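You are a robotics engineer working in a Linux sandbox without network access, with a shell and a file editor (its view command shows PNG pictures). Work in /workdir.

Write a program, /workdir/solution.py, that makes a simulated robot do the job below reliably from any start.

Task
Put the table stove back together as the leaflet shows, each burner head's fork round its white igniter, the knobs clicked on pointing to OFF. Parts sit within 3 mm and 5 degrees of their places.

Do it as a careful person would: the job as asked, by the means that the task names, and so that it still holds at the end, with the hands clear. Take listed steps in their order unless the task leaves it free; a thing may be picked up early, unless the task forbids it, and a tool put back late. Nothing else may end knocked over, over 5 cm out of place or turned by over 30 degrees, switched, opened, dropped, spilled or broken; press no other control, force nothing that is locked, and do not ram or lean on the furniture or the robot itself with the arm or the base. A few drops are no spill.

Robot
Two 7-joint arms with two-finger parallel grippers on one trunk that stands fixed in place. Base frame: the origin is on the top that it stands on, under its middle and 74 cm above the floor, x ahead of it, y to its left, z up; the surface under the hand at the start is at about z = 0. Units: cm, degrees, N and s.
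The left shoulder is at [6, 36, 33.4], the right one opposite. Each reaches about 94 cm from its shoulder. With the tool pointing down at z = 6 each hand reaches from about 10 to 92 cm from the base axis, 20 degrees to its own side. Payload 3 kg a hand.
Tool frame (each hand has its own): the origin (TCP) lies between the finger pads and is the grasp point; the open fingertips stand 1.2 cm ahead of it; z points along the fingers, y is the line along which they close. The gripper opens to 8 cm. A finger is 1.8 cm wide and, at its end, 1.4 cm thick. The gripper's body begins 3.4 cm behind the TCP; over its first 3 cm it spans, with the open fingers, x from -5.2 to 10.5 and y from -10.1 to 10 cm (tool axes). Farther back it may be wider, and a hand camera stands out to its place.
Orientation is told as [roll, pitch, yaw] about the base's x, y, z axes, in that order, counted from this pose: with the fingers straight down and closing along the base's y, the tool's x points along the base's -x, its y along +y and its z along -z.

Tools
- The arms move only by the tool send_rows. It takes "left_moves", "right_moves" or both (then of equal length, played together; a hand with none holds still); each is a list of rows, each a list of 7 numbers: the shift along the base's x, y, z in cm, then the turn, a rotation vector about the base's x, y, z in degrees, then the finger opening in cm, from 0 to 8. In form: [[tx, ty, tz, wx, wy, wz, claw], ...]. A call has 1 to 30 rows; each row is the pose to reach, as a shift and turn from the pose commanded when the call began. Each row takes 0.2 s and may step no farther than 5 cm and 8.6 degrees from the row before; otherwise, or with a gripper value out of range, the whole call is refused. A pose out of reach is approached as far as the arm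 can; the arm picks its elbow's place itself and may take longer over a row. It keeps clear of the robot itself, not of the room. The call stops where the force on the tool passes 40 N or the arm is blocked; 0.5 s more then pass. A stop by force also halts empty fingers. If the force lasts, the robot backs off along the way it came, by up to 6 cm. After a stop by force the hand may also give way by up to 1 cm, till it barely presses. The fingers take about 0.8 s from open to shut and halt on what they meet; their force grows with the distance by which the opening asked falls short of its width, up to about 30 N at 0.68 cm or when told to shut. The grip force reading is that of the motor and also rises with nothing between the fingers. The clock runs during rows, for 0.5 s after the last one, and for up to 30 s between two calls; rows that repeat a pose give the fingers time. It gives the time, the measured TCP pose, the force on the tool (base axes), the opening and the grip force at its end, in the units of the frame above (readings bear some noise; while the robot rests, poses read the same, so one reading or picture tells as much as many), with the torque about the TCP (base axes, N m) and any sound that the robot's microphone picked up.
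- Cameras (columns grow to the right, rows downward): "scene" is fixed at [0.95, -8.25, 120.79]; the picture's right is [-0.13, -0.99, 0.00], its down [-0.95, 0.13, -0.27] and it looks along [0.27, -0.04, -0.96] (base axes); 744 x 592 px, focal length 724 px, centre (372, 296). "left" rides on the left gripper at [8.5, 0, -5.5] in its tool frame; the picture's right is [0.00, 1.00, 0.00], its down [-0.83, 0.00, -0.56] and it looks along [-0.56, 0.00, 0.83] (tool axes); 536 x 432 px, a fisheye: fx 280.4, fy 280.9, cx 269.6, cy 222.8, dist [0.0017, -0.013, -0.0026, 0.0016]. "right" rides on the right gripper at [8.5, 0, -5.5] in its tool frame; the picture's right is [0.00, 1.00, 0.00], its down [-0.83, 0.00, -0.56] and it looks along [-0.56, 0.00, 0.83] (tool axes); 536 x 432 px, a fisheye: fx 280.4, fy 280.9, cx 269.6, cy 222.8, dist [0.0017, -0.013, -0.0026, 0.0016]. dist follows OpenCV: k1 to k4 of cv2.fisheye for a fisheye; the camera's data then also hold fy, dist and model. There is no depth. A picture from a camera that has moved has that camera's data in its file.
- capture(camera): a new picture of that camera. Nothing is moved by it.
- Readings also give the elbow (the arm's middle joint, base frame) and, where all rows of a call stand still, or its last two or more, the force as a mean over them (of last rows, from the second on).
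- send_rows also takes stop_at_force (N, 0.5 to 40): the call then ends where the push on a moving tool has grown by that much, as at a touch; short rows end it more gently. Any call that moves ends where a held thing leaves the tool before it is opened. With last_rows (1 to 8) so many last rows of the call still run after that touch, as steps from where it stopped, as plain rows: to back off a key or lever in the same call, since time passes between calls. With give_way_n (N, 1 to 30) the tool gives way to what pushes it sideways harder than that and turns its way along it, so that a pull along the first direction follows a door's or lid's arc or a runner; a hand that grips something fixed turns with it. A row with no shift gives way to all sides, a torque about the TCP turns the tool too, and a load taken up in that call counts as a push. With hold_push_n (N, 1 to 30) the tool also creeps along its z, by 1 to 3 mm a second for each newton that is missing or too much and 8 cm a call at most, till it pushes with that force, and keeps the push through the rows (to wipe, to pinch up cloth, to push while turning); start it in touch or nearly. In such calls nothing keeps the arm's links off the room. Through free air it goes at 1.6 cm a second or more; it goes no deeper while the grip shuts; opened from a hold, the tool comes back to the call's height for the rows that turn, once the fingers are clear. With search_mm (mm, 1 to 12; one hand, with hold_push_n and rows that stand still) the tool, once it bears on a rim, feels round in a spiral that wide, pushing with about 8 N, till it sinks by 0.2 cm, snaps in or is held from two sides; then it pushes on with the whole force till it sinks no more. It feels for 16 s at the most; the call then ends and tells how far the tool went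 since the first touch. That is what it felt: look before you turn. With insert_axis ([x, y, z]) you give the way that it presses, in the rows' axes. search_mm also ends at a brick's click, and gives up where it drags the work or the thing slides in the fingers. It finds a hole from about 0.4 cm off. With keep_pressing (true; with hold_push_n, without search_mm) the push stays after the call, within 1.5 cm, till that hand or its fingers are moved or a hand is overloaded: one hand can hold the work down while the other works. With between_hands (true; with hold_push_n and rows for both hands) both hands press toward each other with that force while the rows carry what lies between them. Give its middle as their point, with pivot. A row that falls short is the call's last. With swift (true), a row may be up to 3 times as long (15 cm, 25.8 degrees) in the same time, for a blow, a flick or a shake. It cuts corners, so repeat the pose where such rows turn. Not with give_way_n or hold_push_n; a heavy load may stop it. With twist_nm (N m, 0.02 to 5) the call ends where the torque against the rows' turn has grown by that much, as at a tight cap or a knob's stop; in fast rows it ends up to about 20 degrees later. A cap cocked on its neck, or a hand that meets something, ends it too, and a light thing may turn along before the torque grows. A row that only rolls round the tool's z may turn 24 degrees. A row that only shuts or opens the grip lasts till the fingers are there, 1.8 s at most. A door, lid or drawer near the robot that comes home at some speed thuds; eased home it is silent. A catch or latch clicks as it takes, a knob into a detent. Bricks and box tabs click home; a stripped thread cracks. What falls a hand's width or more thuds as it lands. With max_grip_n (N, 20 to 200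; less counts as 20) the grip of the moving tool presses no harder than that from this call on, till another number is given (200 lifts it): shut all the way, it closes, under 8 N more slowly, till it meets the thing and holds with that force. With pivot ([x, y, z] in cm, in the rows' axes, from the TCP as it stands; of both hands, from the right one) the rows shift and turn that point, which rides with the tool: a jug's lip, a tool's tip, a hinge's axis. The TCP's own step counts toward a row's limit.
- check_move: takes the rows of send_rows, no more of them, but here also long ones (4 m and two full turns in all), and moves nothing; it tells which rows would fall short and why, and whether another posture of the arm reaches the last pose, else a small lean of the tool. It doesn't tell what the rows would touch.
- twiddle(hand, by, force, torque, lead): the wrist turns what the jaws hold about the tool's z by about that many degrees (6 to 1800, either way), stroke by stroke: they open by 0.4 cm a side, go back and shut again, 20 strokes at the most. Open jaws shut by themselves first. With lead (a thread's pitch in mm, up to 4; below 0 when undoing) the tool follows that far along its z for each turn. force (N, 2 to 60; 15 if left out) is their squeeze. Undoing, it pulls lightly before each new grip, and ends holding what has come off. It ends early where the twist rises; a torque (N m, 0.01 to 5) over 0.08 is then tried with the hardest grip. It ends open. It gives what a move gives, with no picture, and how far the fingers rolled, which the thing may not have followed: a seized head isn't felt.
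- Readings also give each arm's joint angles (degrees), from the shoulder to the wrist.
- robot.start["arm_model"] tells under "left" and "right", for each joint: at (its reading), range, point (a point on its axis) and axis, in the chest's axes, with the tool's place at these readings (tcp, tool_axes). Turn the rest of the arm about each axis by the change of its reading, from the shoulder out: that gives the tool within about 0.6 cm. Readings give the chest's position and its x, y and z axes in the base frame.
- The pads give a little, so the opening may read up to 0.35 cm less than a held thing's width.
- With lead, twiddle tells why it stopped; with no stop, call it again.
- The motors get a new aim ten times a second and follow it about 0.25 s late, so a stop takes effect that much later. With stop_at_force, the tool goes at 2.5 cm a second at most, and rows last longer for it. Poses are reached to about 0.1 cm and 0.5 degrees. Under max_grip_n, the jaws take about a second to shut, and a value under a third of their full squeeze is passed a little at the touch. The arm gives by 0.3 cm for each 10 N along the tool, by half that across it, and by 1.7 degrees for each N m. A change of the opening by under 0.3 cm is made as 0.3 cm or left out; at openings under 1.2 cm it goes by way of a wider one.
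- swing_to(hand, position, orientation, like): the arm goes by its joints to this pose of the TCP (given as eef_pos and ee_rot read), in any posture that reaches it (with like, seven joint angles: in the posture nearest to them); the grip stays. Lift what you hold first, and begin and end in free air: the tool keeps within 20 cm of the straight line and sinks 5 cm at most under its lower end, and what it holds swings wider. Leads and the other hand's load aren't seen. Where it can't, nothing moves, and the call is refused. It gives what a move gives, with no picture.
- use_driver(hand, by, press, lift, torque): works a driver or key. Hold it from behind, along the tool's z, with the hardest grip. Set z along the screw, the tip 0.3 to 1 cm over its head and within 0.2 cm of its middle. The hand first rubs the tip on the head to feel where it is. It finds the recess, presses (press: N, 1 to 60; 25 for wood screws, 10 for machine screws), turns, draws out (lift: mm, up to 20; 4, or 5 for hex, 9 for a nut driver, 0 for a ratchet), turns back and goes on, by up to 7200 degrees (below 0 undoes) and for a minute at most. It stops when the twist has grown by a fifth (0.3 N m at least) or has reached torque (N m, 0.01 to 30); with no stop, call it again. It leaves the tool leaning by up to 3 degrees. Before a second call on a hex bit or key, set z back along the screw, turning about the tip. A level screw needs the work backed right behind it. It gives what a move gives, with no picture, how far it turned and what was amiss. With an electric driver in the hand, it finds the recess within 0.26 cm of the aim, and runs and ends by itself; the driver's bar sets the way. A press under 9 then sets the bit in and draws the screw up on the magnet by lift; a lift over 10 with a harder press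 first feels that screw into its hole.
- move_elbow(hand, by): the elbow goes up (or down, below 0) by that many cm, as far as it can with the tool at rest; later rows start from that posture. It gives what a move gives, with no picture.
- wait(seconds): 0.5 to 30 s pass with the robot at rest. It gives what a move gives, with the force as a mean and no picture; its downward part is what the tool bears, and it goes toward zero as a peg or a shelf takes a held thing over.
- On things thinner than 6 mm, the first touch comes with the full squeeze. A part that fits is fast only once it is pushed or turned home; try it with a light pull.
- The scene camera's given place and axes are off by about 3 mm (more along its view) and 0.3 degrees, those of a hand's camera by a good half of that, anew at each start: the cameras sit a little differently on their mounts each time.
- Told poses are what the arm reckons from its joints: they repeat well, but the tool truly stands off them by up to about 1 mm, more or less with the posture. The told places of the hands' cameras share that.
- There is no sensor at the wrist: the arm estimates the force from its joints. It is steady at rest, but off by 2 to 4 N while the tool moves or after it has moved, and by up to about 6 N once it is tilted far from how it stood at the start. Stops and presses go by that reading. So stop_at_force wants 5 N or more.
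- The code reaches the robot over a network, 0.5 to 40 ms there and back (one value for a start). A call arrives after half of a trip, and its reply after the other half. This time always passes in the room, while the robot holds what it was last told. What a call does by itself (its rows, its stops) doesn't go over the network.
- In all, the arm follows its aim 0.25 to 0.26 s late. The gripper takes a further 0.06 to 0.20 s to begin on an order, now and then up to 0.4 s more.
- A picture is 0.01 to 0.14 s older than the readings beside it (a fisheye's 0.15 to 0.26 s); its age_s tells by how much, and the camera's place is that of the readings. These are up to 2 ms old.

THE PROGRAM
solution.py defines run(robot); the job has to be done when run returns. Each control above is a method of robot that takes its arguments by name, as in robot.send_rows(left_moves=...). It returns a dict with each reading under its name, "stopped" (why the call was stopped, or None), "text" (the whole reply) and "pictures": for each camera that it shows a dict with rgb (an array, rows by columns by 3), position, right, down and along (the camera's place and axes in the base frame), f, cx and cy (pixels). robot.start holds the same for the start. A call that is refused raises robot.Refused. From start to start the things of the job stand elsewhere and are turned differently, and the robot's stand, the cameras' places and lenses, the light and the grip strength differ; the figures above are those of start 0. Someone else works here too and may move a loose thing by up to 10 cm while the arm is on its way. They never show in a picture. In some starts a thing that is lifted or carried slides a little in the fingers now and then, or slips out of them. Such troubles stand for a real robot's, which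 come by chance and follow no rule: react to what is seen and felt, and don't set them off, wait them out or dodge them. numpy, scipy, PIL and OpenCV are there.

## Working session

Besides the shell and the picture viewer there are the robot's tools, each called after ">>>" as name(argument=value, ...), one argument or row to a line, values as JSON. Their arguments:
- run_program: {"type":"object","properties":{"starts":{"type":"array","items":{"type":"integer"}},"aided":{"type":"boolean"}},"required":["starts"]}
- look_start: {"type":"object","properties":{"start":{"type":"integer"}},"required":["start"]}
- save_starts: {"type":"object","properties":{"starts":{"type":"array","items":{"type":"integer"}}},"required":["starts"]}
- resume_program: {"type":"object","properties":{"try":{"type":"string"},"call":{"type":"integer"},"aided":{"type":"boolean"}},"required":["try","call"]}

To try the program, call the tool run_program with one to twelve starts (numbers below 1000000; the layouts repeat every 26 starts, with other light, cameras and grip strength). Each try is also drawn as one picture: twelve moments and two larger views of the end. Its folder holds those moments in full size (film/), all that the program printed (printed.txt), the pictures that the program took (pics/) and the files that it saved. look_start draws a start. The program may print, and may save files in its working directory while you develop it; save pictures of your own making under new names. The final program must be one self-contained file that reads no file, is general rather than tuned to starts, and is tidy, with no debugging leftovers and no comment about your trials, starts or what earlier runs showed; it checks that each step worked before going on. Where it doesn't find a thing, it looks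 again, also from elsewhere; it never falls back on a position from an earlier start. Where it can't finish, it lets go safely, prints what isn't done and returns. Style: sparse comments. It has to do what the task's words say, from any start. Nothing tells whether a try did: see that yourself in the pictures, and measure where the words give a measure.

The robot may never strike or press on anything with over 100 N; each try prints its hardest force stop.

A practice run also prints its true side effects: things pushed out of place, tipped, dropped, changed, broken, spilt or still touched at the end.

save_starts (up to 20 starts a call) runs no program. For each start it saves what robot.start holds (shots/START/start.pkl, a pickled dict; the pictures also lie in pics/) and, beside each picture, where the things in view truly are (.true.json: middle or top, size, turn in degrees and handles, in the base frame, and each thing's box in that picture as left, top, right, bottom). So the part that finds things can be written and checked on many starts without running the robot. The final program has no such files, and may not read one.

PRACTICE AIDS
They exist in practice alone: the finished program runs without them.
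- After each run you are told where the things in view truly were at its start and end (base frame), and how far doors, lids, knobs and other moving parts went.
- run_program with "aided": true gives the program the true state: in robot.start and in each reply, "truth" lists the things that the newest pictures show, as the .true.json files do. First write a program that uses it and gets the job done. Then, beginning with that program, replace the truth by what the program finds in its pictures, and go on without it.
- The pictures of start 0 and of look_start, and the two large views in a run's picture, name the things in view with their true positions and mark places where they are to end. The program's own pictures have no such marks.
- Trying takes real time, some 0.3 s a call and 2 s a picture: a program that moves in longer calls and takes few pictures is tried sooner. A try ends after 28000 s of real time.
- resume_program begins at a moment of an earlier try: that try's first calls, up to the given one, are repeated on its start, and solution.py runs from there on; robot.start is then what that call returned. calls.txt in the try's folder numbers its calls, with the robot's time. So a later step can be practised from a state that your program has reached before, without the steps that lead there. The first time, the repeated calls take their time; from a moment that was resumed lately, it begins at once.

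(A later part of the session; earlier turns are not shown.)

>>> run_program(
  starts=[27,28,30,32,34,36,38,40],
  aided=true,
)

```text
start 27: the program ran to its end; ended at 1090 s after 631 calls; force stops 2, the hardest at 52 N; side effects: none; picture: runs/013_start27/film.png
truly, at the start (base frame, cm): table stove middle [41.8, 2.0, 4.0], turned -90.0 degrees; large drip pan middle [28.9, 33.3, 0.7], turned 108.0 degrees; large burner head middle [28.2, 52.2, 0.9], turned 56.0 degrees; large flame crown middle [24.4, -2.2, 0.6], turned -178.0 degrees; large burner cap middle [47.0, 53.1, 0.7], turned -171.0 degrees; large pan support middle [50.3, 34.7, 2.6], turned -104.0 degrees; small drip pan middle [29.9, -27.9, 0.7], turned -122.0 degrees; small burner head middle [36.5, -51.2, 0.9], turned 96.0 degrees; small flame crown middle [14.1, 9.2, 0.6], turned 151.0 degrees; small burner cap middle [39.0, -43.0, 0.7], turned -84.0 degrees; small pan support middle [54.4, -35.9, 2.6], turned 112.0 degrees; coffee pot ring middle [12.4, -7.0, 0.6], turned 160.0 degrees; gas knob middle [22.4, 14.9, 1.4], turned -124.0 degrees; gas knob middle [17.7, -16.6, 1.4], turned -20.0 degrees; leaflet middle [65.8, -0.7, 13.3], turned -88.0 degrees
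truly, at the end (base frame, cm): table stove middle [41.8, 2.0, 4.0], turned -90.0 degrees; large drip pan middle [43.0, 11.7, 6.7], turned -91.0 degrees; large burner head middle [43.6, 11.7, 7.2], turned -91.0 degrees; large flame crown middle [24.4, -2.2, 0.6], turned -178.0 degrees; large burner cap middle [47.0, 53.1, 0.7], turned -171.0 degrees; large pan support middle [50.3, 34.7, 2.6], turned -104.0 degrees; small drip pan middle [43.9, -7.2, 8.4], turned -91.0 degrees; small burner head middle [45.8, -4.7, 7.9], turned -120.0 degrees; small flame crown middle [14.1, 9.2, 0.6], turned 151.0 degrees; small burner cap middle [39.0, -43.0, 0.7], turned -84.0 degrees; small pan support middle [54.4, -35.9, 2.6], turned 112.0 degrees; coffee pot ring middle [12.4, -7.0, 0.6], turned 160.0 degrees; gas knob middle [22.4, 14.9, 1.4], turned -124.0 degrees; gas knob middle [17.7, -16.6, 1.4], turned -20.0 degrees
178 left arm was stopped on its way. | 189 left arm was stopped on its way. | 279 small burner head does not sit right. | 375 small burner head is not to be seen. | 493 small burner head is not to be seen. | 590 small burner head is not to be seen. | 687 small burner head is not to be seen. | 782 small burner head is not to be seen. | 877 small burner head is not to be seen. | 978 small burner head is not to be seen. | 1077 small burner head is not to be seen. | 1077 Stopping: the small burner head could not be fitted. | 1090 Not done: small burner head, large flame crown, small flame crown, large burner cap, small burner cap, large pan support, small pan support, coffee pot ring, gas knob, gas knob.

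start 28: the program ran to its end; ended at 1171 s after 662 calls; force stops 0; side effects: none; picture: runs/013_start28/film.png
truly, at the start (base frame, cm): table stove middle [41.8, 2.0, 4.0], turned -90.0 degrees; large drip pan middle [21.6, 34.4, 0.7], turned -126.0 degrees; large burner head middle [37.1, 54.4, 0.9], turned 49.0 degrees; large flame crown middle [14.6, -16.7, 0.6], turned -91.0 degrees; large burner cap middle [52.7, 48.5, 0.7], turned 17.0 degrees; large pan support middle [41.3, 33.0, 2.6], turned -89.0 degrees; small drip pan middle [31.9, -33.4, 0.7], turned -13.0 degrees; small burner head middle [43.6, -21.6, 0.9], turned 78.0 degrees; small flame crown middle [16.2, 12.8, 0.6], turned 117.0 degrees; small burner cap middle [57.9, -43.0, 0.7], turned 137.0 degrees; small pan support middle [61.0, -30.0, 2.6], turned 2.0 degrees; coffee pot ring middle [24.4, -7.4, 0.6], turned 87.0 degrees; gas knob middle [23.0, 10.4, 1.4], turned 58.0 degrees; gas knob middle [29.7, -22.6, 1.4], turned -57.0 degrees; leaflet middle [66.1, 6.0, 13.3], turned -88.0 degrees
truly, at the end (base frame, cm): table stove middle [41.8, 2.0, 4.0], turned -90.0 degrees; large drip pan middle [43.0, 11.8, 6.7], turned -90.0 degrees; large burner head middle [43.6, 11.7, 7.2], turned -90.0 degrees; large flame crown middle [14.6, -16.7, 0.6], turned -91.0 degrees; large burner cap middle [52.7, 48.5, 0.7], turned 17.0 degrees; large pan support middle [41.3, 33.0, 2.6], turned -89.0 degrees; small drip pan middle [44.3, -6.3, 8.2], turned -92.0 degrees; small burner head middle [45.9, -3.7, 7.8], turned -113.0 degrees; small flame crown middle [16.2, 12.8, 0.6], turned 117.0 degrees; small burner cap middle [57.9, -43.0, 0.7], turned 137.0 degrees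; small pan support middle [61.0, -30.0, 2.6], turned 2.0 degrees; coffee pot ring middle [24.4, -7.4, 0.6], turned 87.0 degrees; gas knob middle [23.0, 10.4, 1.4], turned 58.0 degrees; gas knob middle [29.7, -22.6, 1.4], turned -57.0 degrees
107 large drip pan hangs askew. | 278 small burner head does not sit right. | 389 small burner head is not to be seen. | 514 small burner head is not to be seen. | 618 small burner head is not to be seen. | 726 small burner head is not to be seen. | 831 small burner head is not to be seen. | 942 small burner head is not to be seen. | 1050 small burner head is not to be seen. | 1156 small burner head is not to be seen. | 1156 Stopping: the small burner head could not be fitted. | 1171 Not done: small burner head, large flame crown, small flame crown, large burner cap, small burner cap, large pan support, small pan support, coffee pot ring, gas knob, gas knob.

start 30: the program ran to its end; ended at 737 s after 494 calls; force stops 0; side effects: none; picture: runs/013_start30/film.png
truly, at the start (base frame, cm): table stove middle [43.3, -0.3, 4.0], turned -88.0 degrees; large drip pan middle [21.2, 32.9, 0.7], turned -170.0 degrees; large burner head middle [47.2, 49.8, 0.9], turned 83.0 degrees; large flame crown middle [17.7, -18.6, 0.6], turned 62.0 degrees; large burner cap middle [58.6, 44.9, 0.7], turned -115.0 degrees; large pan support middle [46.2, 31.2, 2.6], turned 175.0 degrees; small drip pan middle [34.1, -31.7, 0.7], turned 6.0 degrees; small burner head middle [33.4, -43.9, 0.9], turned -4.0 degrees; small flame crown middle [17.1, 18.8, 0.6], turned 174.0 degrees; small burner cap middle [50.8, -49.0, 0.7], turned -62.0 degrees; small pan support middle [49.6, -33.9, 2.6], turned -12.0 degrees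; coffee pot ring middle [19.1, 7.2, 0.6], turned -29.0 degrees; gas knob middle [15.6, -7.4, 1.4], turned -17.0 degrees; gas knob middle [26.1, -15.5, 1.4], turned -59.0 degrees; leaflet middle [67.6, 0.0, 13.3], turned -90.0 degrees
truly, at the end (base frame, cm): table stove middle [43.3, -0.3, 4.0], turned -88.0 degrees; large drip pan middle [44.3, 9.4, 6.7], turned -91.0 degrees; large burner head middle [44.9, 9.4, 7.2], turned -88.0 degrees; large flame crown middle [44.3, 9.4, 8.2], turned 94.0 degrees; large burner cap middle [44.2, 9.4, 8.9], turned 171.0 degrees; large pan support middle [44.3, 9.5, 8.6], turned 92.0 degrees; small drip pan middle [44.9, -10.7, 6.7], turned -88.0 degrees; small burner head middle [45.5, -10.6, 7.2], turned -88.0 degrees; small flame crown middle [44.8, -10.5, 8.2], turned 131.0 degrees; small burner cap middle [44.8, -10.6, 8.9], turned -16.0 degrees; small pan support middle [44.9, -10.6, 8.6], turned 92.0 degrees; coffee pot ring middle [45.0, -10.6, 11.1], turned 166.0 degrees; gas knob middle [34.7, -4.2, 7.5], turned -91.0 degrees; gas knob middle [34.5, 3.0, 7.5], turned -87.0 degrees
105 large drip pan slipped out of the fingers. | 177 large drip pan hangs askew. | 591 coffee pot ring is no longer where it was. | 736 The stove is together.

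start 32: the program ran to its end; ended at 773 s after 532 calls; force stops 0; side effects: none; picture: runs/013_start32/film.png
truly, at the start (base frame, cm): table stove middle [41.9, 2.7, 4.0], turned -93.0 degrees; large drip pan middle [29.0, 32.5, 0.7], turned -160.0 degrees; large burner head middle [31.6, 50.7, 0.9], turned -58.0 degrees; large flame crown middle [14.4, -8.3, 0.6], turned 76.0 degrees; large burner cap middle [49.7, 46.7, 0.7], turned -91.0 degrees; large pan support middle [46.9, 32.5, 2.6], turned -90.0 degrees; small drip pan middle [10.0, -19.5, 0.7], turned -176.0 degrees; small burner head middle [36.7, -44.5, 0.9], turned 126.0 degrees; small flame crown middle [22.5, 16.6, 0.6], turned 51.0 degrees; small burner cap middle [40.6, -27.9, 0.7], turned 31.0 degrees; small pan support middle [60.9, -28.7, 2.6], turned -97.0 degrees; coffee pot ring middle [12.5, 2.7, 0.6], turned -27.0 degrees; gas knob middle [25.0, -1.8, 1.4], turned 73.0 degrees; gas knob middle [25.5, -20.7, 1.4], turned -79.0 degrees; leaflet middle [66.1, 1.9, 13.3], turned -90.0 degrees
truly, at the end (base frame, cm): table stove middle [41.9, 2.7, 4.0], turned -93.0 degrees; large drip pan middle [43.6, 12.2, 6.7], turned -94.0 degrees; large burner head middle [44.3, 12.2, 7.2], turned -94.0 degrees; large flame crown middle [43.6, 12.2, 8.2], turned 148.0 degrees; large burner cap middle [43.6, 12.2, 8.9], turned -139.0 degrees; large pan support middle [43.7, 12.3, 8.6], turned 177.0 degrees; small drip pan middle [42.5, -7.7, 6.7], turned -93.0 degrees; small burner head middle [43.3, -7.7, 7.2], turned -94.0 degrees; small flame crown middle [42.5, -7.6, 8.2], turned 62.0 degrees; small burner cap middle [42.6, -7.6, 8.9], turned 43.0 degrees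; small pan support middle [42.7, -7.6, 8.6], turned -3.0 degrees; coffee pot ring middle [42.7, -7.6, 11.1], turned -77.0 degrees; gas knob middle [33.4, 6.7, 7.5], turned -94.0 degrees; gas knob middle [33.0, -0.5, 7.5], turned -92.0 degrees
238 small burner head is no longer where it was. | 328 small burner head does not sit right. | 581 small pan support slipped out of the fingers. | 773 The stove is together.

start 34: the program ran to its end; ended at 684 s after 466 calls; force stops 0; side effects: none; picture: runs/013_start34/film.png
truly, at the start (base frame, cm): table stove middle [43.7, -9.3, 4.0], turned -90.0 degrees; large drip pan middle [9.8, 21.0, 0.7], turned 14.0 degrees; large burner head middle [28.6, 44.2, 0.9], turned 91.0 degrees; large flame crown middle [25.3, -6.0, 0.6], turned -29.0 degrees; large burner cap middle [55.1, 40.9, 0.7], turned -23.0 degrees; large pan support middle [43.3, 21.3, 2.6], turned -67.0 degrees; small drip pan middle [22.7, -39.6, 0.7], turned -69.0 degrees; small burner head middle [37.4, -38.4, 0.9], turned -19.0 degrees; small flame crown middle [8.8, -11.3, 0.6], turned -58.0 degrees; small burner cap middle [48.7, -51.6, 0.7], turned -166.0 degrees; small pan support middle [48.6, -40.9, 2.6], turned 1.0 degrees; coffee pot ring middle [23.2, 7.4, 0.6], turned 102.0 degrees; gas knob middle [17.4, -4.4, 1.4], turned 76.0 degrees; gas knob middle [11.1, -18.3, 1.4], turned 133.0 degrees; leaflet middle [67.4, -8.0, 13.3], turned -90.0 degrees
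truly, at the end (base frame, cm): table stove middle [43.7, -9.3, 4.0], turned -90.0 degrees; large drip pan middle [45.0, 0.4, 6.7], turned -90.0 degrees; large burner head middle [45.6, 0.4, 7.2], turned -89.0 degrees; large flame crown middle [44.9, 0.3, 8.2], turned -13.0 degrees; large burner cap middle [45.0, 0.3, 8.9], turned -68.0 degrees; large pan support middle [44.9, 0.4, 8.6], turned -90.0 degrees; small drip pan middle [45.0, -19.5, 6.7], turned -91.0 degrees; small burner head middle [45.6, -19.5, 7.2], turned -90.0 degrees; small flame crown middle [45.0, -19.5, 8.2], turned 3.0 degrees; small burner cap middle [44.9, -19.5, 8.9], turned -129.0 degrees; small pan support middle [45.0, -19.5, 8.6], turned 90.0 degrees; coffee pot ring middle [45.1, -19.5, 11.1], turned 73.0 degrees; gas knob middle [35.0, -12.9, 7.5], turned -90.0 degrees; gas knob middle [34.9, -5.7, 7.5], turned -89.0 degrees
102 fingers did not get down to the large drip pan. | refused | 457 large pan support is no longer where it was. | 684 The stove is together.

start 36: the program ran to its end; ended at 695 s after 468 calls; force stops 0; side effects: none; picture: runs/013_start36/film.png
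truly, at the start (base frame, cm): table stove middle [43.3, -18.8, 4.0], turned -87.0 degrees; large drip pan middle [26.8, 16.2, 0.7], turned 168.0 degrees; large burner head middle [36.1, 30.8, 0.9], turned 127.0 degrees; large flame crown middle [23.8, -12.4, 0.6], turned -67.0 degrees; large burner cap middle [39.5, 18.7, 0.7], turned -173.0 degrees; large pan support middle [53.9, 15.4, 2.6], turned -104.0 degrees; small drip pan middle [18.2, -57.8, 0.7], turned -178.0 degrees; small burner head middle [29.5, -66.3, 0.9], turned 162.0 degrees; small flame crown middle [14.3, -11.2, 0.6], turned 22.0 degrees; small burner cap middle [24.1, -44.3, 0.7], turned -80.0 degrees; small pan support middle [45.2, -49.8, 2.6], turned -84.0 degrees; coffee pot ring middle [22.5, -27.9, 0.6], turned 85.0 degrees; gas knob middle [20.1, -3.2, 1.4], turned 157.0 degrees; gas knob middle [30.5, -52.2, 1.4], turned 174.0 degrees; leaflet middle [67.4, -18.0, 13.3], turned -90.0 degrees
truly, at the end (base frame, cm): table stove middle [43.3, -18.8, 4.0], turned -87.0 degrees; large drip pan middle [44.2, -9.0, 6.7], turned -86.0 degrees; large burner head middle [44.7, -9.0, 7.2], turned -87.0 degrees; large flame crown middle [44.1, -9.1, 8.2], turned -50.0 degrees; large burner cap middle [44.1, -9.0, 8.9], turned 100.0 degrees; large pan support middle [44.1, -9.1, 8.6], turned -87.0 degrees; small drip pan middle [45.1, -29.0, 6.7], turned -86.0 degrees; small burner head middle [45.7, -29.0, 7.2], turned -87.0 degrees; small flame crown middle [45.0, -29.1, 8.2], turned 39.0 degrees; small burner cap middle [44.9, -29.2, 8.9], turned -92.0 degrees; small pan support middle [45.2, -29.0, 8.6], turned -87.0 degrees; coffee pot ring middle [45.2, -29.0, 11.1], turned 133.0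 degrees; gas knob middle [34.4, -15.6, 7.5], turned -88.0 degrees; gas knob middle [34.8, -22.8, 7.5], turned -88.0 degrees
235 fingers did not get down to the small burner head. | 505 small pan support slipped out of the fingers. | 695 The stove is together.

start 38: the program ran to its end; ended at 693 s after 456 calls; force stops 0; side effects: none; picture: runs/013_start38/film.png
truly, at the start (base frame, cm): table stove middle [41.8, -8.0, 4.0], turned -90.0 degrees; large drip pan middle [18.8, 25.8, 0.7], turned 176.0 degrees; large burner head middle [36.0, 44.9, 0.9], turned 65.0 degrees; large flame crown middle [23.0, -18.7, 0.6], turned 102.0 degrees; large burner cap middle [47.6, 42.7, 0.7], turned -134.0 degrees; large pan support middle [54.9, 24.9, 2.6], turned -109.0 degrees; small drip pan middle [24.9, -36.6, 0.7], turned -39.0 degrees; small burner head middle [39.4, -41.6, 0.9], turned -180.0 degrees; small flame crown middle [8.6, -14.4, 0.6], turned -150.0 degrees; small burner cap middle [20.3, -56.3, 0.7], turned -74.0 degrees; small pan support middle [55.9, -58.8, 2.6], turned 91.0 degrees; coffee pot ring middle [17.9, 10.8, 0.6], turned 27.0 degrees; gas knob middle [41.4, 16.5, 1.4], turned -22.0 degrees; gas knob middle [16.1, -24.4, 1.4], turned 2.0 degrees; leaflet middle [66.1, -8.5, 13.3], turned -90.0 degrees
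truly, at the end (base frame, cm): table stove middle [41.7, -8.0, 4.0], turned -90.0 degrees; large drip pan middle [43.0, 1.8, 6.7], turned -92.0 degrees; large burner head middle [43.7, 1.7, 7.2], turned -90.0 degrees; large flame crown middle [42.9, 1.7, 8.2], turned 116.0 degrees; large burner cap middle [42.9, 1.7, 8.9], turned 165.0 degrees; large pan support middle [43.0, 1.7, 8.6], turned 180.0 degrees; small drip pan middle [42.9, -18.2, 6.7], turned -91.0 degrees; small burner head middle [43.6, -18.3, 7.2], turned -90.0 degrees; small flame crown middle [42.9, -18.3, 8.2], turned -61.0 degrees; small burner cap middle [42.8, -18.2, 8.9], turned -45.0 degrees; small pan support middle [43.0, -18.3, 8.6], turned -90.0 degrees; coffee pot ring middle [43.1, -18.3, 11.1], turned 112.0 degrees; gas knob middle [33.0, -11.6, 7.5], turned -91.0 degrees; gas knob middle [33.0, -4.4, 7.5], turned -90.0 degrees
233 small burner head slipped out of the fingers. | refused | 604 fingers did not get down to the gas knob. | 693 The stove is together.

start 40: the program ran to its end; ended at 798 s after 541 calls; force stops 0; side effects: none; picture: runs/013_start40/film.png
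truly, at the start (base frame, cm): table stove middle [41.8, -7.8, 4.0], turned -91.0 degrees; large drip pan middle [30.2, 28.5, 0.7], turned -60.0 degrees; large burner head middle [37.2, 42.6, 0.9], turned 107.0 degrees; large flame crown middle [24.1, 10.8, 0.6], turned -158.0 degrees; large burner cap middle [47.0, 39.5, 0.7], turned -28.0 degrees; large pan support middle [49.4, 24.9, 2.6], turned -82.0 degrees; small drip pan middle [25.7, -38.1, 0.7], turned -161.0 degrees; small burner head middle [51.2, -35.4, 0.9], turned 106.0 degrees; small flame crown middle [6.8, -15.1, 0.6], turned -38.0 degrees; small burner cap middle [31.8, -50.9, 0.7], turned -165.0 degrees; small pan support middle [45.5, -53.6, 2.6], turned 91.0 degrees; coffee pot ring middle [16.7, -8.2, 0.6], turned 58.0 degrees; gas knob middle [26.0, -12.0, 1.4], turned -103.0 degrees; gas knob middle [52.0, -42.6, 1.4], turned 44.0 degrees; leaflet middle [67.0, -7.4, 13.3], turned -88.0 degrees
truly, at the end (base frame, cm): table stove middle [41.8, -7.8, 4.0], turned -91.0 degrees; large drip pan middle [43.3, 1.8, 6.7], turned -91.0 degrees; large burner head middle [43.9, 1.8, 7.2], turned -91.0 degrees; large flame crown middle [43.3, 1.8, 8.2], turned -174.0 degrees; large burner cap middle [43.4, 1.8, 8.9], turned -164.0 degrees; large pan support middle [43.2, 2.0, 8.6], turned 179.0 degrees; small drip pan middle [42.9, -18.1, 6.7], turned -92.0 degrees; small burner head middle [43.4, -18.1, 7.2], turned -91.0 degrees; small flame crown middle [42.8, -18.1, 8.2], turned 51.0 degrees; small burner cap middle [42.7, -18.2, 8.9], turned 5.0 degrees; small pan support middle [42.9, -18.1, 8.6], turned 179.0 degrees; coffee pot ring middle [42.8, -18.1, 11.1], turned 44.0 degrees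; gas knob middle [33.1, -4.0, 7.5], turned -90.0 degrees; gas knob middle [32.9, -11.2, 7.5], turned -92.0 degrees
136 small drip pan is no longer where it was. | 467 large burner cap does not go home. | 543 small burner cap slipped out of the fingers. | 798 The stove is together.
```

```bash
cd /workdir/runs; awk '$1>120 && $1<285' 013_start27/trace.txt | cut -c1-260; echo; awk '$1>235 && $1<285' 013_start28/trace.txt | cut -c1-260; echo;  awk '$1>285 && $1<375' 013_start32/trace.txt | cut -c1-260
```

```text
 123.3   #17 sight_stove 0.81 moved [ 0.03 -0.03] -0.01
 123.3   #17 verify large drip pan 0.72 err [-0.01 -0.06 -0.07] yaw 0.6 tilt 0.1/0 true [43.0, 11.7, 6.7] gap 1.62
 123.3 FITTED large drip pan [0.02 0.  ] -0.7
 123.3 PLAN small drip pan [ 29.79 -27.79   0.  ] left 150 [ 0.   -5.12  0.36] 0 cpu 2.6
 136.5   #18 match small drip pan 0.83 err [ 0.02 -0.04  0.  ] yaw 0.4 tilt 0.0/0 true [29.9, -27.9, 0.7]
 138.8   #19 locate 0.83 moved [-0.01 -0.  ] -0.38
 146.7   #20 inspect small drip pan 0.79 err [ 0.04 -0.01  0.03] yaw 0.3 tilt 0.8/0 true [30.0, -28.1, 14.2] gap 0.21
 149.8   #21 inspect small drip pan 0.78 err [ 0.05 -0.03  0.05] yaw -0.1 tilt 0.5/1 true [39.7, -14.2, 13.1] gap 0.21
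 149.8   #21 sight_stove 0.78 moved [-0.    0.05] -0.11
 153.2   #22 inspect small drip pan 0.82 err [ 0.08 -0.03 -0.01] yaw 0.5 tilt 0.2/0 true [42.9, -8.3, 9.3] gap 0.21
 158.8      send_rows left [45.57 -3.9   7.55] F [0.4, -0.8, 1.5] gap 0.21 | the force on the tool changed by as much as was asked; the commanded p | []
 158.8   high 0.07
 162.9   #23 sight_stove 0.84 moved [-0.01  0.02] -0.06
 162.9   #23 verify small drip pan 0.72 err [ 0.03 -0.04  0.02] yaw 0.5 tilt 0.8/0 true [43.0, -8.3, 6.7] gap 1.62
 162.9 FITTED small drip pan [ 0.02 -0.03] 0.4
 162.9 PLAN large burner head [28.62 51.95  0.  ] left 150 [0.   0.   0.12] 0 cpu 0.5
 175.7   #24 match large burner head 0.74 err [-0.06  0.04  0.  ] yaw 0.0 tilt 0.0/0 true [28.2, 52.2, 0.9]
 178.9      swing_to left [17.37 54.2   2.4 ] F [-0.6, 1.4, 2.0] gap 6.9 | the force on the tool passed its limit at 52 N (the readings are from  | ['stops so far: 1, the hardest at 52 N']
 178.9 >> Trying again: the left arm was stopped on its way.
 182.0      send_rows left [17.35 54.13 14.93] F [-0.3, -0.7, -1.1] gap 6.9 | None | ['stops so far: 1, the hardest at 52 N']
 182.0 PLAN large burner head [28.68 51.87  0.  ] left 195 [0.   0.   0.12] 0 cpu 0.7
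 183.8      send_rows left [17.35 54.13 14.91] F [-0.3, -0.7, -1.1] gap 6.9 | None | ['stops so far: 1, the hardest at 52 N']
 185.5      swing_to left [28.73 51.85 14.78] F [-1.3, 0.2, -0.1] gap 6.9 | None | ['stops so far: 1, the hardest at 52 N']
 186.5      wait left [28.71 51.87 14.79] F [-1.7, 0.2, -0.3] gap 6.9 | None | ['stops so far: 1, the hardest at 52 N']
 186.5   #25 match large burner head 0.73 err [-0.05  0.01 -0.  ] yaw -0.3 tilt 0.0/0 true [28.2, 52.2, 0.9]
 189.7      swing_to left [19.71 52.81  2.03] F [1.3, 0.3, 0.5] gap 6.87 | the force on the tool passed its limit at 40 N (the readings are from  | ['stops so far: 2, the hardest at 52 N']
 189.7 >> Trying again: the left arm was stopped on its way.
 192.8      send_rows left [19.68 52.76 14.98] F [0.7, -1.0, -1.5] gap 6.9 | None | ['stops so far: 2, the hardest at 52 N']
 192.8 PLAN large burner head [28.68 51.85  0.  ] left -15 [0.   0.   0.12] 0 cpu 1.5
 195.5      send_rows left [19.69 52.76 14.97] F [0.7, -1.1, -1.5] gap 6.9 | None | ['stops so far: 2, the hardest at 52 N']
 199.7      swing_to left [28.7  51.88 14.83] F [-0.4, 0.6, 0.1] gap 6.9 | None | ['stops so far: 2, the hardest at 52 N']
 200.7      wait left [28.69 51.88 14.82] F [-0.3, 0.5, 0.0] gap 6.9 | None | ['stops so far: 2, the hardest at 52 N']
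 200.7   #26 match large burner head 0.75 err [-0.02 -0.   -0.  ] yaw -0.4 tilt 0.0/0 true [28.2, 52.2, 0.9]
 202.5      swing_to left [28.71 51.85  3.67] F [0.5, -0.4, 0.3] gap 6.9 | None | ['stops so far: 2, the hardest at 52 N']
 203.5      wait left [28.71 51.84  3.68] F [0.7, -0.5, 0.0] gap 6.9 | None | ['stops so far: 2, the hardest at 52 N']
 203.5   #27 locate 0.67 moved [0.05 0.01] 0.68
 204.3      send_rows left [28.66 51.83  3.69] F [-0.4, -0.6, 0.5] gap 6.9 | None | ['stops so far: 2, the hardest at 52 N']
 206.4      send_rows left [28.64 51.86  1.31] F [0.7, 0.8, 0.3] gap 6.9 | None | ['stops so far: 2, the hardest at 52 N']
 208.0      send_rows left [28.63 51.86  1.31] F [1.1, -0.4, 0.8] gap 5.19 | None | ['stops so far: 2, the hardest at 52 N']
 209.9      send_rows left [28.64 51.85  4.33] F [1.6, -0.5, -1.6] gap 5.19 | None | ['stops so far: 2, the hardest at 52 N']
 211.3      swing_to left [28.75 51.82 14.8 ] F [1.0, -1.6, -2.3] gap 5.19 | None | ['stops so far: 2, the hardest at 52 N']
 212.3      wait left [28.74 51.82 14.79] F [1.0, -1.5, -2.2] gap 5.19 | None | ['stops so far: 2, the hardest at 52 N']
 212.3   #28 inspect large burner head 0.72 err [ 0.    0.04 -0.01] yaw 0.1 tilt 0.5/0 true [28.2, 52.1, 14.4] gap 5.19
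 216.6      swing_to left [47.57 46.41 10.93] F [1.5, -0.9, -1.7] gap 5.19 | None | ['stops so far: 2, the hardest at 52 N']
 217.9      swing_to left [39.02 43.7   7.03] F [0.4, 0.3, -1.4] gap 5.19 | None | ['stops so far: 2, the hardest at 52 N']
 218.8      swing_to left [36.14 36.87  5.65] F [0.9, 0.9, -1.3] gap 5.19 | None | ['stops so far: 2, the hardest at 52 N']
 219.8      swing_to left [36.59 30.63  6.24] F [-0.4, 0.7, -0.9] gap 5.19 | None | ['stops so far: 2, the hardest at 52 N']
 220.8      swing_to left [43.51 26.65  9.77] F [0.2, 0.7, -0.3] gap 5.19 | None | ['stops so far: 2, the hardest at 52 N']
 222.2      swing_to left [42.97 11.61 14.1 ] F [0.8, 0.9, -1.7] gap 5.19 | None | ['stops so far: 2, the hardest at 52 N']
 223.2      wait left [42.98 11.66 14.08] F [0.8, 1.0, -1.6] gap 5.19 | None | ['stops so far: 2, the hardest at 52 N']
 223.2   #29 inspect large burner head 0.62 err [-0.01  0.   -0.05] yaw -0.2 tilt 0.6/1 true [43.6, 11.7, 13.7] gap 5.19
 223.2   #29 sight_stove 0.77 moved [0.   0.02] 0.00
 224.9      send_rows left [43.04 11.71 10.25] F [0.3, -0.6, -0.7] gap 5.19 | None | ['stops so far: 2, the hardest at 52 N']
 225.9      wait left [43.04 11.71 10.25] F [0.5, -0.6, -0.6] gap 5.19 | None | ['stops so far: 2, the hardest at 52 N']
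 225.9   #30 inspect large burner head 0.67 err [0.06 0.06 0.03] yaw 0.7 tilt 0.1/0 true [43.6, 11.7, 9.8] gap 5.19
 227.2      send_rows left [43.03 11.66 10.05] F [1.7, -0.6, -0.1] gap 5.19 | None | ['stops so far: 2, the hardest at 52 N']
 231.5      send_rows left [42.99 11.67  7.64] F [2.3, 0.7, 0.9] gap 5.19 | the force on the tool changed by as much as was asked; the commanded p | ['stops so far: 2, the hardest at 52 N']
 231.5   high 0.02
 232.9      send_rows left [42.99 11.67  7.63] F [1.7, 0.7, 0.6] gap 6.18 | None | ['stops so far: 2, the hardest at 52 N']
 234.6      send_rows left [43.   11.7  14.61] F [1.2, -0.2, -0.6] gap 6.18 | None | ['stops so far: 2, the hardest at 52 N']
 235.6      wait left [43.01 11.69 14.59] F [1.1, -0.1, -0.8] gap 6.18 | None | ['stops so far: 2, the hardest at 52 N']
 235.6   #31 sight_stove 0.76 moved [0.03 0.01] 0.00
 235.6   #31 verify large burner head 0.62 err [0.02 0.01 0.01] yaw -0.7 tilt 0.8/0 true [43.6, 11.7, 7.2] gap 6.18
 235.6 FITTED large burner head [-0.03  0.  ] -1.8
 235.6 PLAN small burner head [ 37.12 -51.1    0.  ] right 90 [ 0.   -0.65  0.12] 0 cpu 1.9
 240.3      swing_to left [41.85 36.01 51.57] F [0.8, -0.9, -0.1] gap 6.18 | None | ['stops so far: 2, the hardest at 52 N']
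 241.8      send_rows right [ 41.9  -36.02  51.55] F [-0.1, 0.2, -0.7] gap 6.75 | None | ['stops so far: 2, the hardest at 52 N']
 245.6      swing_to right [ 62.53 -45.49  25.31] F [-0.6, 0.5, 0.5] gap 6.75 | None | ['stops so far: 2, the hardest at 52 N']
 247.5      swing_to right [ 36.51 -51.17  14.86] F [1.9, 0.7, 1.6] gap 6.75 | None | ['stops so far: 2, the hardest at 52 N']
 248.5      wait right [ 36.53 -51.15  14.85] F [1.9, 0.6, 1.6] gap 6.75 | None | ['stops so far: 2, the hardest at 52 N']
 248.5   #32 match small burner head 0.63 err [0.   0.05 0.  ] yaw 0.9 tilt 0.0/0 true [36.5, -51.2, 0.9]
 250.1      swing_to right [ 36.51 -51.13   3.67] F [1.4, 0.7, 1.5] gap 6.75 | None | ['stops so far: 2, the hardest at 52 N']
 251.1      wait right [ 36.52 -51.12   3.69] F [1.5, 0.7, 1.5] gap 6.75 | None | ['stops so far: 2, the hardest at 52 N']
 251.1   #33 locate 0.56 moved [-0.02  0.01] 0.51
 251.9      send_rows right [ 36.52 -51.12   3.68] F [1.3, 0.9, 1.5] gap 6.75 | None | ['stops so far: 2, the hardest at 52 N']
 254.0      send_rows right [ 36.53 -51.25   1.37] F [-0.2, -0.2, 0.7] gap 6.75 | None | ['stops so far: 2, the hardest at 52 N']
 255.4      send_rows right [ 36.55 -51.24   1.36] F [0.6, -0.2, 0.3] gap 5.25 | None | ['stops so far: 2, the hardest at 52 N']
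 257.3      send_rows right [ 36.53 -51.22   4.33] F [0.0, 1.0, -0.7] gap 5.25 | None | ['stops so far: 2, the hardest at 52 N']
 258.6      swing_to right [ 36.52 -51.14  14.83] F [0.7, 0.6, -0.4] gap 5.25 | None | ['stops so far: 2, the hardest at 52 N']
 259.6      wait right [ 36.54 -51.14  14.81] F [0.7, 0.6, -0.5] gap 5.25 | None | ['stops so far: 2, the hardest at 52 N']
 259.6   #34 inspect small burner head 0.65 err [0.03 0.02 0.09] yaw 0.6 tilt 1.2/0 true [36.5, -51.1, 14.3] gap 5.25
 262.9      swing_to right [ 50.11 -38.4    9.81] F [-0.1, 1.3, 0.3] gap 5.25 | None | ['stops so far: 2, the hardest at 52 N']
 264.6      swing_to right [ 50.39 -17.92  12.24] F [-0.4, -0.5, 0.3] gap 5.25 | None | ['stops so far: 2, the hardest at 52 N']
 265.8      swing_to right [43.76 -8.15 14.13] F [0.4, 0.2, 0.0] gap 5.25 | None | ['stops so far: 2, the hardest at 52 N']
 266.8      wait right [43.76 -8.17 14.1 ] F [0.2, 0.2, 0.2] gap 5.25 | None | ['stops so far: 2, the hardest at 52 N']
 266.8   #35 inspect small burner head 0.66 err [-0.04  0.06 -0.03] yaw 1.1 tilt 0.8/1 true [43.8, -8.3, 13.7] gap 5.25
 266.8   #35 sight_stove 0.79 moved [-0.09 -0.06] 0.10
 268.5      send_rows right [43.66 -8.31 10.22] F [1.0, -0.4, -0.4] gap 5.25 | None | ['stops so far: 2, the hardest at 52 N']
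 269.5      wait right [43.65 -8.3  10.27] F [1.0, -0.4, -0.4] gap 5.25 | None | ['stops so far: 2, the hardest at 52 N']
 269.5   #36 inspect small burner head 0.66 err [-0.05  0.04  0.04] yaw 0.8 tilt 0.5/1 true [43.7, -8.4, 9.8] gap 5.25
 270.8      send_rows right [43.54 -8.31 10.01] F [-0.6, 0.4, 0.4] gap 5.25 | None | ['stops so far: 2, the hardest at 52 N']
 275.1      send_rows right [43.64 -8.25  7.65] F [-0.7, -0.1, 1.3] gap 5.25 | the force on the tool changed by as much as was asked; the commanded p | ['stops so far: 2, the hardest at 52 N']
 275.1   high 0.02
 276.4      send_rows right [43.52 -8.22  7.64] F [-3.6, -0.7, 2.5] gap 6.09 | None | ['stops so far: 2, the hardest at 52 N']
 278.1      send_rows right [43.62 -8.29 14.67] F [-0.4, 0.9, 0.0] gap 6.15 | None | ['stops so far: 2, the hardest at 52 N']
 279.1      wait right [43.64 -8.27 14.64] F [-0.2, 0.6, -0.3] gap 6.15 | None | ['stops so far: 2, the hardest at 52 N']
 279.1   #37 sight_stove 0.74 moved [-0.  0.] 0.07
 279.1   #37 verify small burner head 0.04 err [-2.19 -3.62 -0.71] yaw 36.2 tilt 1.1/19 true [45.8, -4.7, 7.9] gap 6.15
 279.1 >> Trying again: the small burner head does not sit right.
 280.9      send_rows right [43.64 -8.27 14.64] F [-0.2, 0.7, -0.3] gap 8.01 | None | ['stops so far: 2, the hardest at 52 N']
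 283.6      swing_to right [56.02 -5.97 34.03] F [-1.0, 1.3, 1.8] gap 8.01 | None | ['stops so far: 2, the hardest at 52 N']
 284.6      wait right [56.05 -5.99 34.  ] F [-0.7, 1.0, 1.4] gap 8.01 | None | ['stops so far: 2, the hardest at 52 N']

 235.6      send_rows left [42.96 11.65  7.58] F [-1.4, 0.5, 0.7] gap 5.36 | the force on the tool changed by as much as was asked; the commanded p | []
 235.6   high -0.01
 239.7   #32 sight_stove 0.87 moved [0.   0.03] 0.02
 239.7   #32 verify large burner head 0.51 err [ 0.04 -0.05  0.01] yaw 0.6 tilt 0.6/0 true [43.6, 11.7, 7.2] gap 6.16
 239.7 FITTED large burner head [-0.01 -0.07] 0.6
 239.7 PLAN small burner head [ 44.2  -21.95   0.  ] left 90 [ 0.   -0.65  0.12] -12 cpu 2.4
 248.8   #33 match small burner head 0.75 err [ 0.   -0.01 -0.  ] yaw -0.6 tilt 0.0/0 true [43.6, -21.6, 0.9]
 251.1   #34 locate 0.61 moved [-0.02  0.04] 0.76
 259.8   #35 inspect small burner head 0.61 err [0.06 0.02 0.03] yaw 0.5 tilt 0.5/0 true [43.6, -21.6, 14.3] gap 5.22
 265.6   #36 inspect small burner head 0.69 err [-0.09  0.03 -0.06] yaw 0.2 tilt 0.4/0 true [43.7, -8.3, 13.7] gap 5.22
 265.6   #36 sight_stove 0.77 moved [-0.01  0.01] 0.02
 268.3   #37 inspect small burner head 0.64 err [-0.02  0.02 -0.03] yaw 0.1 tilt 0.3/0 true [43.7, -8.3, 9.9] gap 5.22
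 274.1      send_rows left [43.64 -8.05  7.85] F [-1.6, 0.7, 1.9] gap 5.22 | the force on the tool changed by as much as was asked; the commanded p | []
 274.1   high -0.01
 278.2   #38 sight_stove 0.76 moved [ 0.03 -0.03] 0.01
 278.2   #38 verify small burner head 0.05 err [-2.21 -4.77 -0.65] yaw 22.9 tilt 0.8/17 true [45.9, -3.7, 7.8] gap 6.12
 278.2 >> Trying again: the small burner head does not sit right.

 296.5   #41 match small burner head 0.68 err [ 0.08 -0.23  0.  ] yaw -0.3 tilt 0.0/0 true [30.7, -50.4, 0.9]
 299.2   #42 locate 0.60 moved [ 0.03 -0.02] 0.01
 309.1   #43 inspect small burner head 0.64 err [ 0.12 -0.06  0.2 ] yaw -1.3 tilt 1.1/0 true [30.8, -50.5, 14.4] gap 3.92
 316.3   #44 inspect small burner head 0.62 err [-0.    0.08 -0.05] yaw -0.6 tilt 1.5/1 true [43.3, -7.8, 13.6] gap 3.87
 316.3   #44 sight_stove 0.80 moved [ 0.01 -0.03] -0.11
 318.9   #45 inspect small burner head 0.68 err [-0.01  0.08  0.01] yaw -0.2 tilt 0.3/0 true [43.3, -7.8, 9.8] gap 3.87
 324.4      send_rows right [42.79 -7.66  7.55] F [-0.6, 0.7, 1.0] gap 3.87 | the force on the tool changed by as much as was asked; the commanded p | []
 324.4   high -0.08
 328.4   #46 sight_stove 0.89 moved [ 0.03 -0.01] -0.09
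 328.4   #46 verify small burner head 0.57 err [-0.05 -0.14  0.04] yaw -7.0 tilt 1.3/0 true [43.3, -7.7, 7.2] gap 4.77
 328.4 >> Trying again: the small burner head does not sit right.
 328.4 PLAN small burner head [42.62 -7.74  6.33] right 150 [0.   0.   0.12] 0 cpu 0.4
 334.8   #47 match small burner head 0.60 err [ 0.04 -0.11  0.04] yaw -0.3 tilt 1.3/0 true [43.3, -7.7, 7.2]
 337.0   #48 locate 0.47 moved [-0.01 -0.01] 0.11
 345.5   #49 inspect small burner head 0.61 err [-0.11 -0.   -0.1 ] yaw 0.4 tilt 1.0/0 true [43.3, -7.8, 14.4] gap 3.92
 347.9   #50 inspect small burner head 0.60 err [-0.15 -0.04 -0.12] yaw -0.1 tilt 0.2/1 true [43.4, -7.7, 13.8] gap 3.92
 347.9   #50 sight_stove 0.84 moved [-0.04 -0.03] -0.15
 350.5   #51 inspect small burner head 0.64 err [-0.11  0.   -0.09] yaw 0.4 tilt 0.2/1 true [43.4, -7.7, 9.9] gap 3.92
 354.2      send_rows right [42.74 -7.74  9.08] F [0.3, -0.8, -1.3] gap 3.92 | the force on the tool changed by as much as was asked; the commanded p | []
 354.2   high 1.36
 356.4   #52 inspect small burner head 0.63 err [-0.1  -0.05 -0.1 ] yaw -0.4 tilt 0.2/1 true [43.3, -7.7, 11.3] gap 3.92
 358.7   #53 inspect small burner head 0.61 err [-0.1  -0.05 -0.11] yaw -0.2 tilt 0.5/1 true [43.3, -7.7, 13.8] gap 3.92
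 358.7   #53 sight_stove 0.86 moved [ 0.   -0.02] -0.04
 361.3   #54 inspect small burner head 0.64 err [-0.06 -0.06 -0.1 ] yaw -0.4 tilt 0.4/1 true [43.3, -7.7, 9.9] gap 3.92
 366.9      send_rows right [42.71 -7.75  7.61] F [1.0, 0.2, 0.8] gap 3.92 | the force on the tool changed by as much as was asked; the commanded p | []
 366.9   high -0.10
 371.0   #55 sight_stove 0.88 moved [0.01 0.  ] -0.02
 371.0   #55 verify small burner head 0.56 err [ 0.01 -0.05 -0.02] yaw -0.1 tilt 0.8/0 true [43.3, -7.7, 7.2] gap 4.82
 371.0 FITTED small burner head [0.07 0.02] -0.6
 371.0 PLAN large flame crown [14.36 -8.24  0.  ] left 195 [0.   0.   0.12] 0 cpu 2.6
```

```bash
cd /workdir/runs; for s in 28 30 32 34 36 38 40; do echo == $s; grep -B4 '>> Trying' 013_start$s/trace.txt | grep -v "not to be seen\|parts cpu\|stove \[" | cut -c1-230 | head -40; done; grep -h REFUSED 013_*/trace.txt | cut -c1-400
```

```text
== 28
  63.5 PLAN large drip pan [21.58 34.31  0.  ] right 225 [0.   6.42 0.36] 0 cpu 3.6
  97.3   #12 match large drip pan 0.86 err [ 0.03  0.03 -0.  ] yaw 0.4 tilt 0.0/0 true [21.6, 34.4, 0.7]
  99.6   #13 locate 0.82 moved [ 0.05 -0.01] 0.03
 107.5   #14 inspect large drip pan 0.82 err [ 0.02 -0.    0.01] yaw -3.6 tilt 20.8/21 true [22.0, 34.4, 13.9] gap 0.32
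 107.5 >> Trying again: the large drip pan hangs askew.
--
 274.1      send_rows left [43.64 -8.05  7.85] F [-1.6, 0.7, 1.9] gap 5.22 | the force on the tool changed by as much as was asked; the commanded p | []
 274.1   high -0.01
 278.2   #38 sight_stove 0.76 moved [ 0.03 -0.03] 0.01
 278.2   #38 verify small burner head 0.05 err [-2.21 -4.77 -0.65] yaw 22.9 tilt 0.8/17 true [45.9, -3.7, 7.8] gap 6.12
 278.2 >> Trying again: the small burner head does not sit right.
--
--
--
--
--
--
--
--
== 30
  62.9 PLAN large drip pan [21.11 32.88  0.  ] right 315 [0.   6.42 0.36] 0 cpu 4.6
  96.9   #12 match large drip pan 0.77 err [-0.04  0.03 -0.  ] yaw -0.5 tilt 0.0/0 true [21.2, 32.9, 0.7]
  99.3   #13 locate 0.77 moved [0.08 0.  ] -0.07
 105.0      send_rows right [26.41 29.04  3.98] F [-0.6, -0.7, -0.5] gap 0.0 | the held thing left the tool; the commanded pose is now the measured o | []
 105.0 >> Trying again: the large drip pan slipped out of the fingers.
--
 134.1 PLAN large drip pan [21.08 32.75  0.  ] right 90 [ 0.   -6.42  0.36] 0 cpu 4.1
 167.0   #20 match large drip pan 0.85 err [-0.08 -0.05  0.  ] yaw 0.8 tilt 0.0/0 true [21.1, 32.8, 0.7]
 169.3   #21 locate 0.76 moved [-0.02  0.06] -0.31
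 177.2   #22 inspect large drip pan 0.81 err [ 0.02 -0.    0.01] yaw -3.0 tilt 26.3/24 true [21.8, 32.8, 13.5] gap 0.32
 177.2 >> Trying again: the large drip pan hangs askew.
--
 582.2 FITTED small pan support [0.01 0.01] -0.1
 582.2 PLAN coffee pot ring [18.97  7.14  0.  ] right 75 [0.   0.   0.12] 0 cpu 1.3
 588.7   #89 match coffee pot ring 0.70 err [-0.05 -0.03  0.  ] yaw 0.0 tilt 0.0/0 true [19.1, 7.2, 0.6]
 591.1   #90 locate 0.04 moved [-0.01  0.05] 0.00
 591.1 >> Trying again: the coffee pot ring is no longer where it was.
== 32
 221.3 FITTED large burner head [ 0.03 -0.07] 0.4
 221.3 PLAN small burner head [ 37.25 -44.03   0.  ] right 180 [0.   0.   0.12] 0 cpu 1.3
 236.2   #33 match small burner head 0.68 err [ 0.19 -0.06 -0.  ] yaw -0.8 tilt 0.0/0 true [36.7, -44.5, 0.9]
 238.8   #34 locate 0.01 moved [-0.02  0.04] -0.18
 238.8 >> Trying again: the small burner head is no longer where it was.
--
 324.4      send_rows right [42.79 -7.66  7.55] F [-0.6, 0.7, 1.0] gap 3.87 | the force on the tool changed by as much as was asked; the commanded p | []
 324.4   high -0.08
 328.4   #46 sight_stove 0.89 moved [ 0.03 -0.01] -0.09
 328.4   #46 verify small burner head 0.57 err [-0.05 -0.14  0.04] yaw -7.0 tilt 1.3/0 true [43.3, -7.7, 7.2] gap 4.77
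 328.4 >> Trying again: the small burner head does not sit right.
--
 563.0 PLAN small pan support [ 60.94 -28.86   0.  ] right 45 [-3.7  0.   3.4] 0 cpu 0.1
 573.0   #89 match small pan support 0.69 err [-0.06 -0.   -0.  ] yaw -0.4 tilt 0.0/0 true [60.9, -28.7, 2.6]
 575.3   #90 locate 0.72 moved [-0.02 -0.04] -0.04
 581.9      send_rows right [ 57.8  -31.02   7.53] F [-0.1, 0.5, 0.0] gap 0.0 | the held thing left the tool; the commanded pose is now the measured o | []
 581.9 >> Trying again: the small pan support slipped out of the fingers.
== 34
  61.7 PLAN large drip pan [ 9.84 20.89  0.  ] right 330 [ 0.   -6.42  0.36] 0 cpu 4.1
  97.2   #12 match large drip pan 0.81 err [-0.02 -0.05  0.  ] yaw 0.4 tilt 0.0/0 true [9.8, 21.0, 0.7]
  99.5   #13 locate 0.75 moved [0.07 0.04] -0.04
 102.4      send_rows right [15.92 19.29  1.56] F [0.4, -1.7, 1.0] gap 2.41 | the force on the tool changed by as much as was asked; the commanded p | []
 102.4 >> Trying again: the fingers did not get down to the large drip pan.
--
 449.8 FITTED small burner cap [-0.05  0.04] 0.0
 449.8 PLAN large pan support [43.38 21.2   0.  ] right 45 [-4.4  0.   3.4] 0 cpu 0.3
 455.3   #66 match large pan support 0.78 err [0.01 0.06 0.  ] yaw -0.4 tilt 0.0/0 true [43.3, 21.3, 2.6]
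 457.6   #67 locate 0.06 moved [ 0.16 -0.09] 0.63
 457.6 >> Trying again: the large pan support is no longer where it was.
== 36
 220.1 PLAN small burner head [ 29.65 -65.58   0.  ] right 165 [0.   0.   0.12] 0 cpu 0.4
 229.8   #33 match small burner head 0.71 err [ 0.13 -0.02 -0.  ] yaw -0.5 tilt 0.0/0 true [29.5, -66.3, 0.9]
 232.4   #34 locate 0.55 moved [ 0.07 -0.06] 0.49
 235.9      send_rows right [ 29.84 -65.74   1.37] F [-1.4, 0.9, 1.3] gap 5.47 | the force on the tool changed by as much as was asked; the commanded p | []
 235.9 >> Trying again: the fingers did not get down to the small burner head.
--
 486.9 PLAN small pan support [ 45.24 -49.88   0.  ] right 45 [-3.7  0.   3.4] 0 cpu 0.3
 496.1   #74 match small pan support 0.69 err [ 0.05 -0.12  0.  ] yaw -0.6 tilt 0.0/0 true [45.2, -49.8, 2.6]
 498.7   #75 locate 0.72 moved [-0.04  0.01] -0.05
 505.4      send_rows right [ 42.85 -52.76   7.67] F [0.2, 2.6, -1.6] gap 0.0 | the held thing left the tool; the commanded pose is now the measured o | []
 505.4 >> Trying again: the small pan support slipped out of the fingers.
== 38
 208.8 PLAN small burner head [ 39.31 -40.9    0.  ] right 165 [0.   0.   0.12] 0 cpu 1.5
 222.8   #30 match small burner head 0.72 err [-0.01  0.03  0.  ] yaw 0.1 tilt 0.0/0 true [39.4, -41.6, 0.9]
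 225.4   #31 locate 0.70 moved [-0.01  0.01] 0.22
 233.5      swing_to right [ 39.37 -40.9   14.86] F [-0.5, -0.1, -0.7] gap 0.0 | the held thing left the tool; the commanded pose is now the measured o | ['heard: thud']
 233.5 >> Trying again: the small burner head slipped out of the fingers.
--
 601.4      send_rows left [ 17.14 -24.29   6.34] F [2.5, -0.7, 0.9] gap 2.47 | None | ["left hand out of reach, approached as far as the arm can: row 7 (row 7: the arm would meet the robot's body; short by 1.9 cm and 0.0 degrees)
 602.4   #87 locate 0.83 moved [-0.01  0.  ] -0.37
 603.2      send_rows left [ 17.14 -24.29   6.34] F [2.5, -1.0, 0.9] gap 2.47 | None | ["left hand out of reach, approached as far as the arm can: row 1 (row 1: the arm would meet the robot's body; short by 1.0 cm and 0.0 degrees)
 604.1      send_rows left [ 17.14 -24.29   6.34] F [2.7, -0.8, 1.0] gap 2.47 | None | ["left hand out of reach, approached as far as the arm can: row 2 (row 2: the arm would meet the robot's body; short by 0.5 cm and 0.0 degrees)
 604.1 >> Trying again: the fingers did not get down to the gas knob.
== 40
 119.5 FITTED large drip pan [ 0.04 -0.11] 0.6
 119.5 PLAN small drip pan [ 25.64 -38.09   0.  ] left 0 [0.   5.12 0.36] 0 cpu 4.7
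 134.7   #18 match small drip pan 0.90 err [0.03 0.02 0.  ] yaw -1.2 tilt 0.0/0 true [25.7, -38.1, 0.7]
 136.9   #19 locate 0.04 moved [ 0.08 -0.05] 0.00
 136.9 >> Trying again: the small drip pan is no longer where it was.
--
 460.7   #69 inspect large burner cap 0.70 err [-0.24  0.07  0.08] yaw 0.0 tilt 5.7/0 true [43.4, 1.9, 11.6] gap 5.7
 465.0      send_rows left [43.57  1.71 10.23] F [-1.0, -0.1, -0.1] gap 5.7 | the force on the tool changed by as much as was asked; the commanded p | []
 465.0   high 0.84
 467.3   #70 inspect large burner cap 0.67 err [-0.17  0.11  0.16] yaw 0.0 tilt 0.2/5 true [43.4, 1.8, 12.8] gap 5.7
 467.3 >> Trying again: the large burner cap does not go home.
--
 521.7 PLAN small burner cap [ 31.72 -51.02   0.  ] right 210 [0.   0.   0.12] 0 cpu 1.2
 533.5   #77 match small burner cap 0.83 err [-0.   -0.06  0.  ] yaw 0.0 tilt 0.0/0 true [31.8, -50.9, 0.7]
 536.1   #78 locate 0.59 moved [-0.04 -0.01] 0.00
 543.3      swing_to right [ 32.1  -51.37  12.51] F [0.1, 0.4, 0.3] gap 0.0 | the held thing left the tool; the commanded pose is now the measured o | []
 543.3 >> Trying again: the small burner cap slipped out of the fingers.
 277.2    REFUSED swing_to the right arm refused a move: it found no way there; nothing moved [ -35.    3.   18.  146. -158.  -26.  -78.] [ 24.  -4. -15. 166. -47.   9. -94.]
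 599.4    REFUSED swing_to the left arm refused a move: it found no way there; nothing moved [-58.  23. -16. 119.   5.  27. 194.] [-69.  35. -10. 120.  14.  13. 179.]
```

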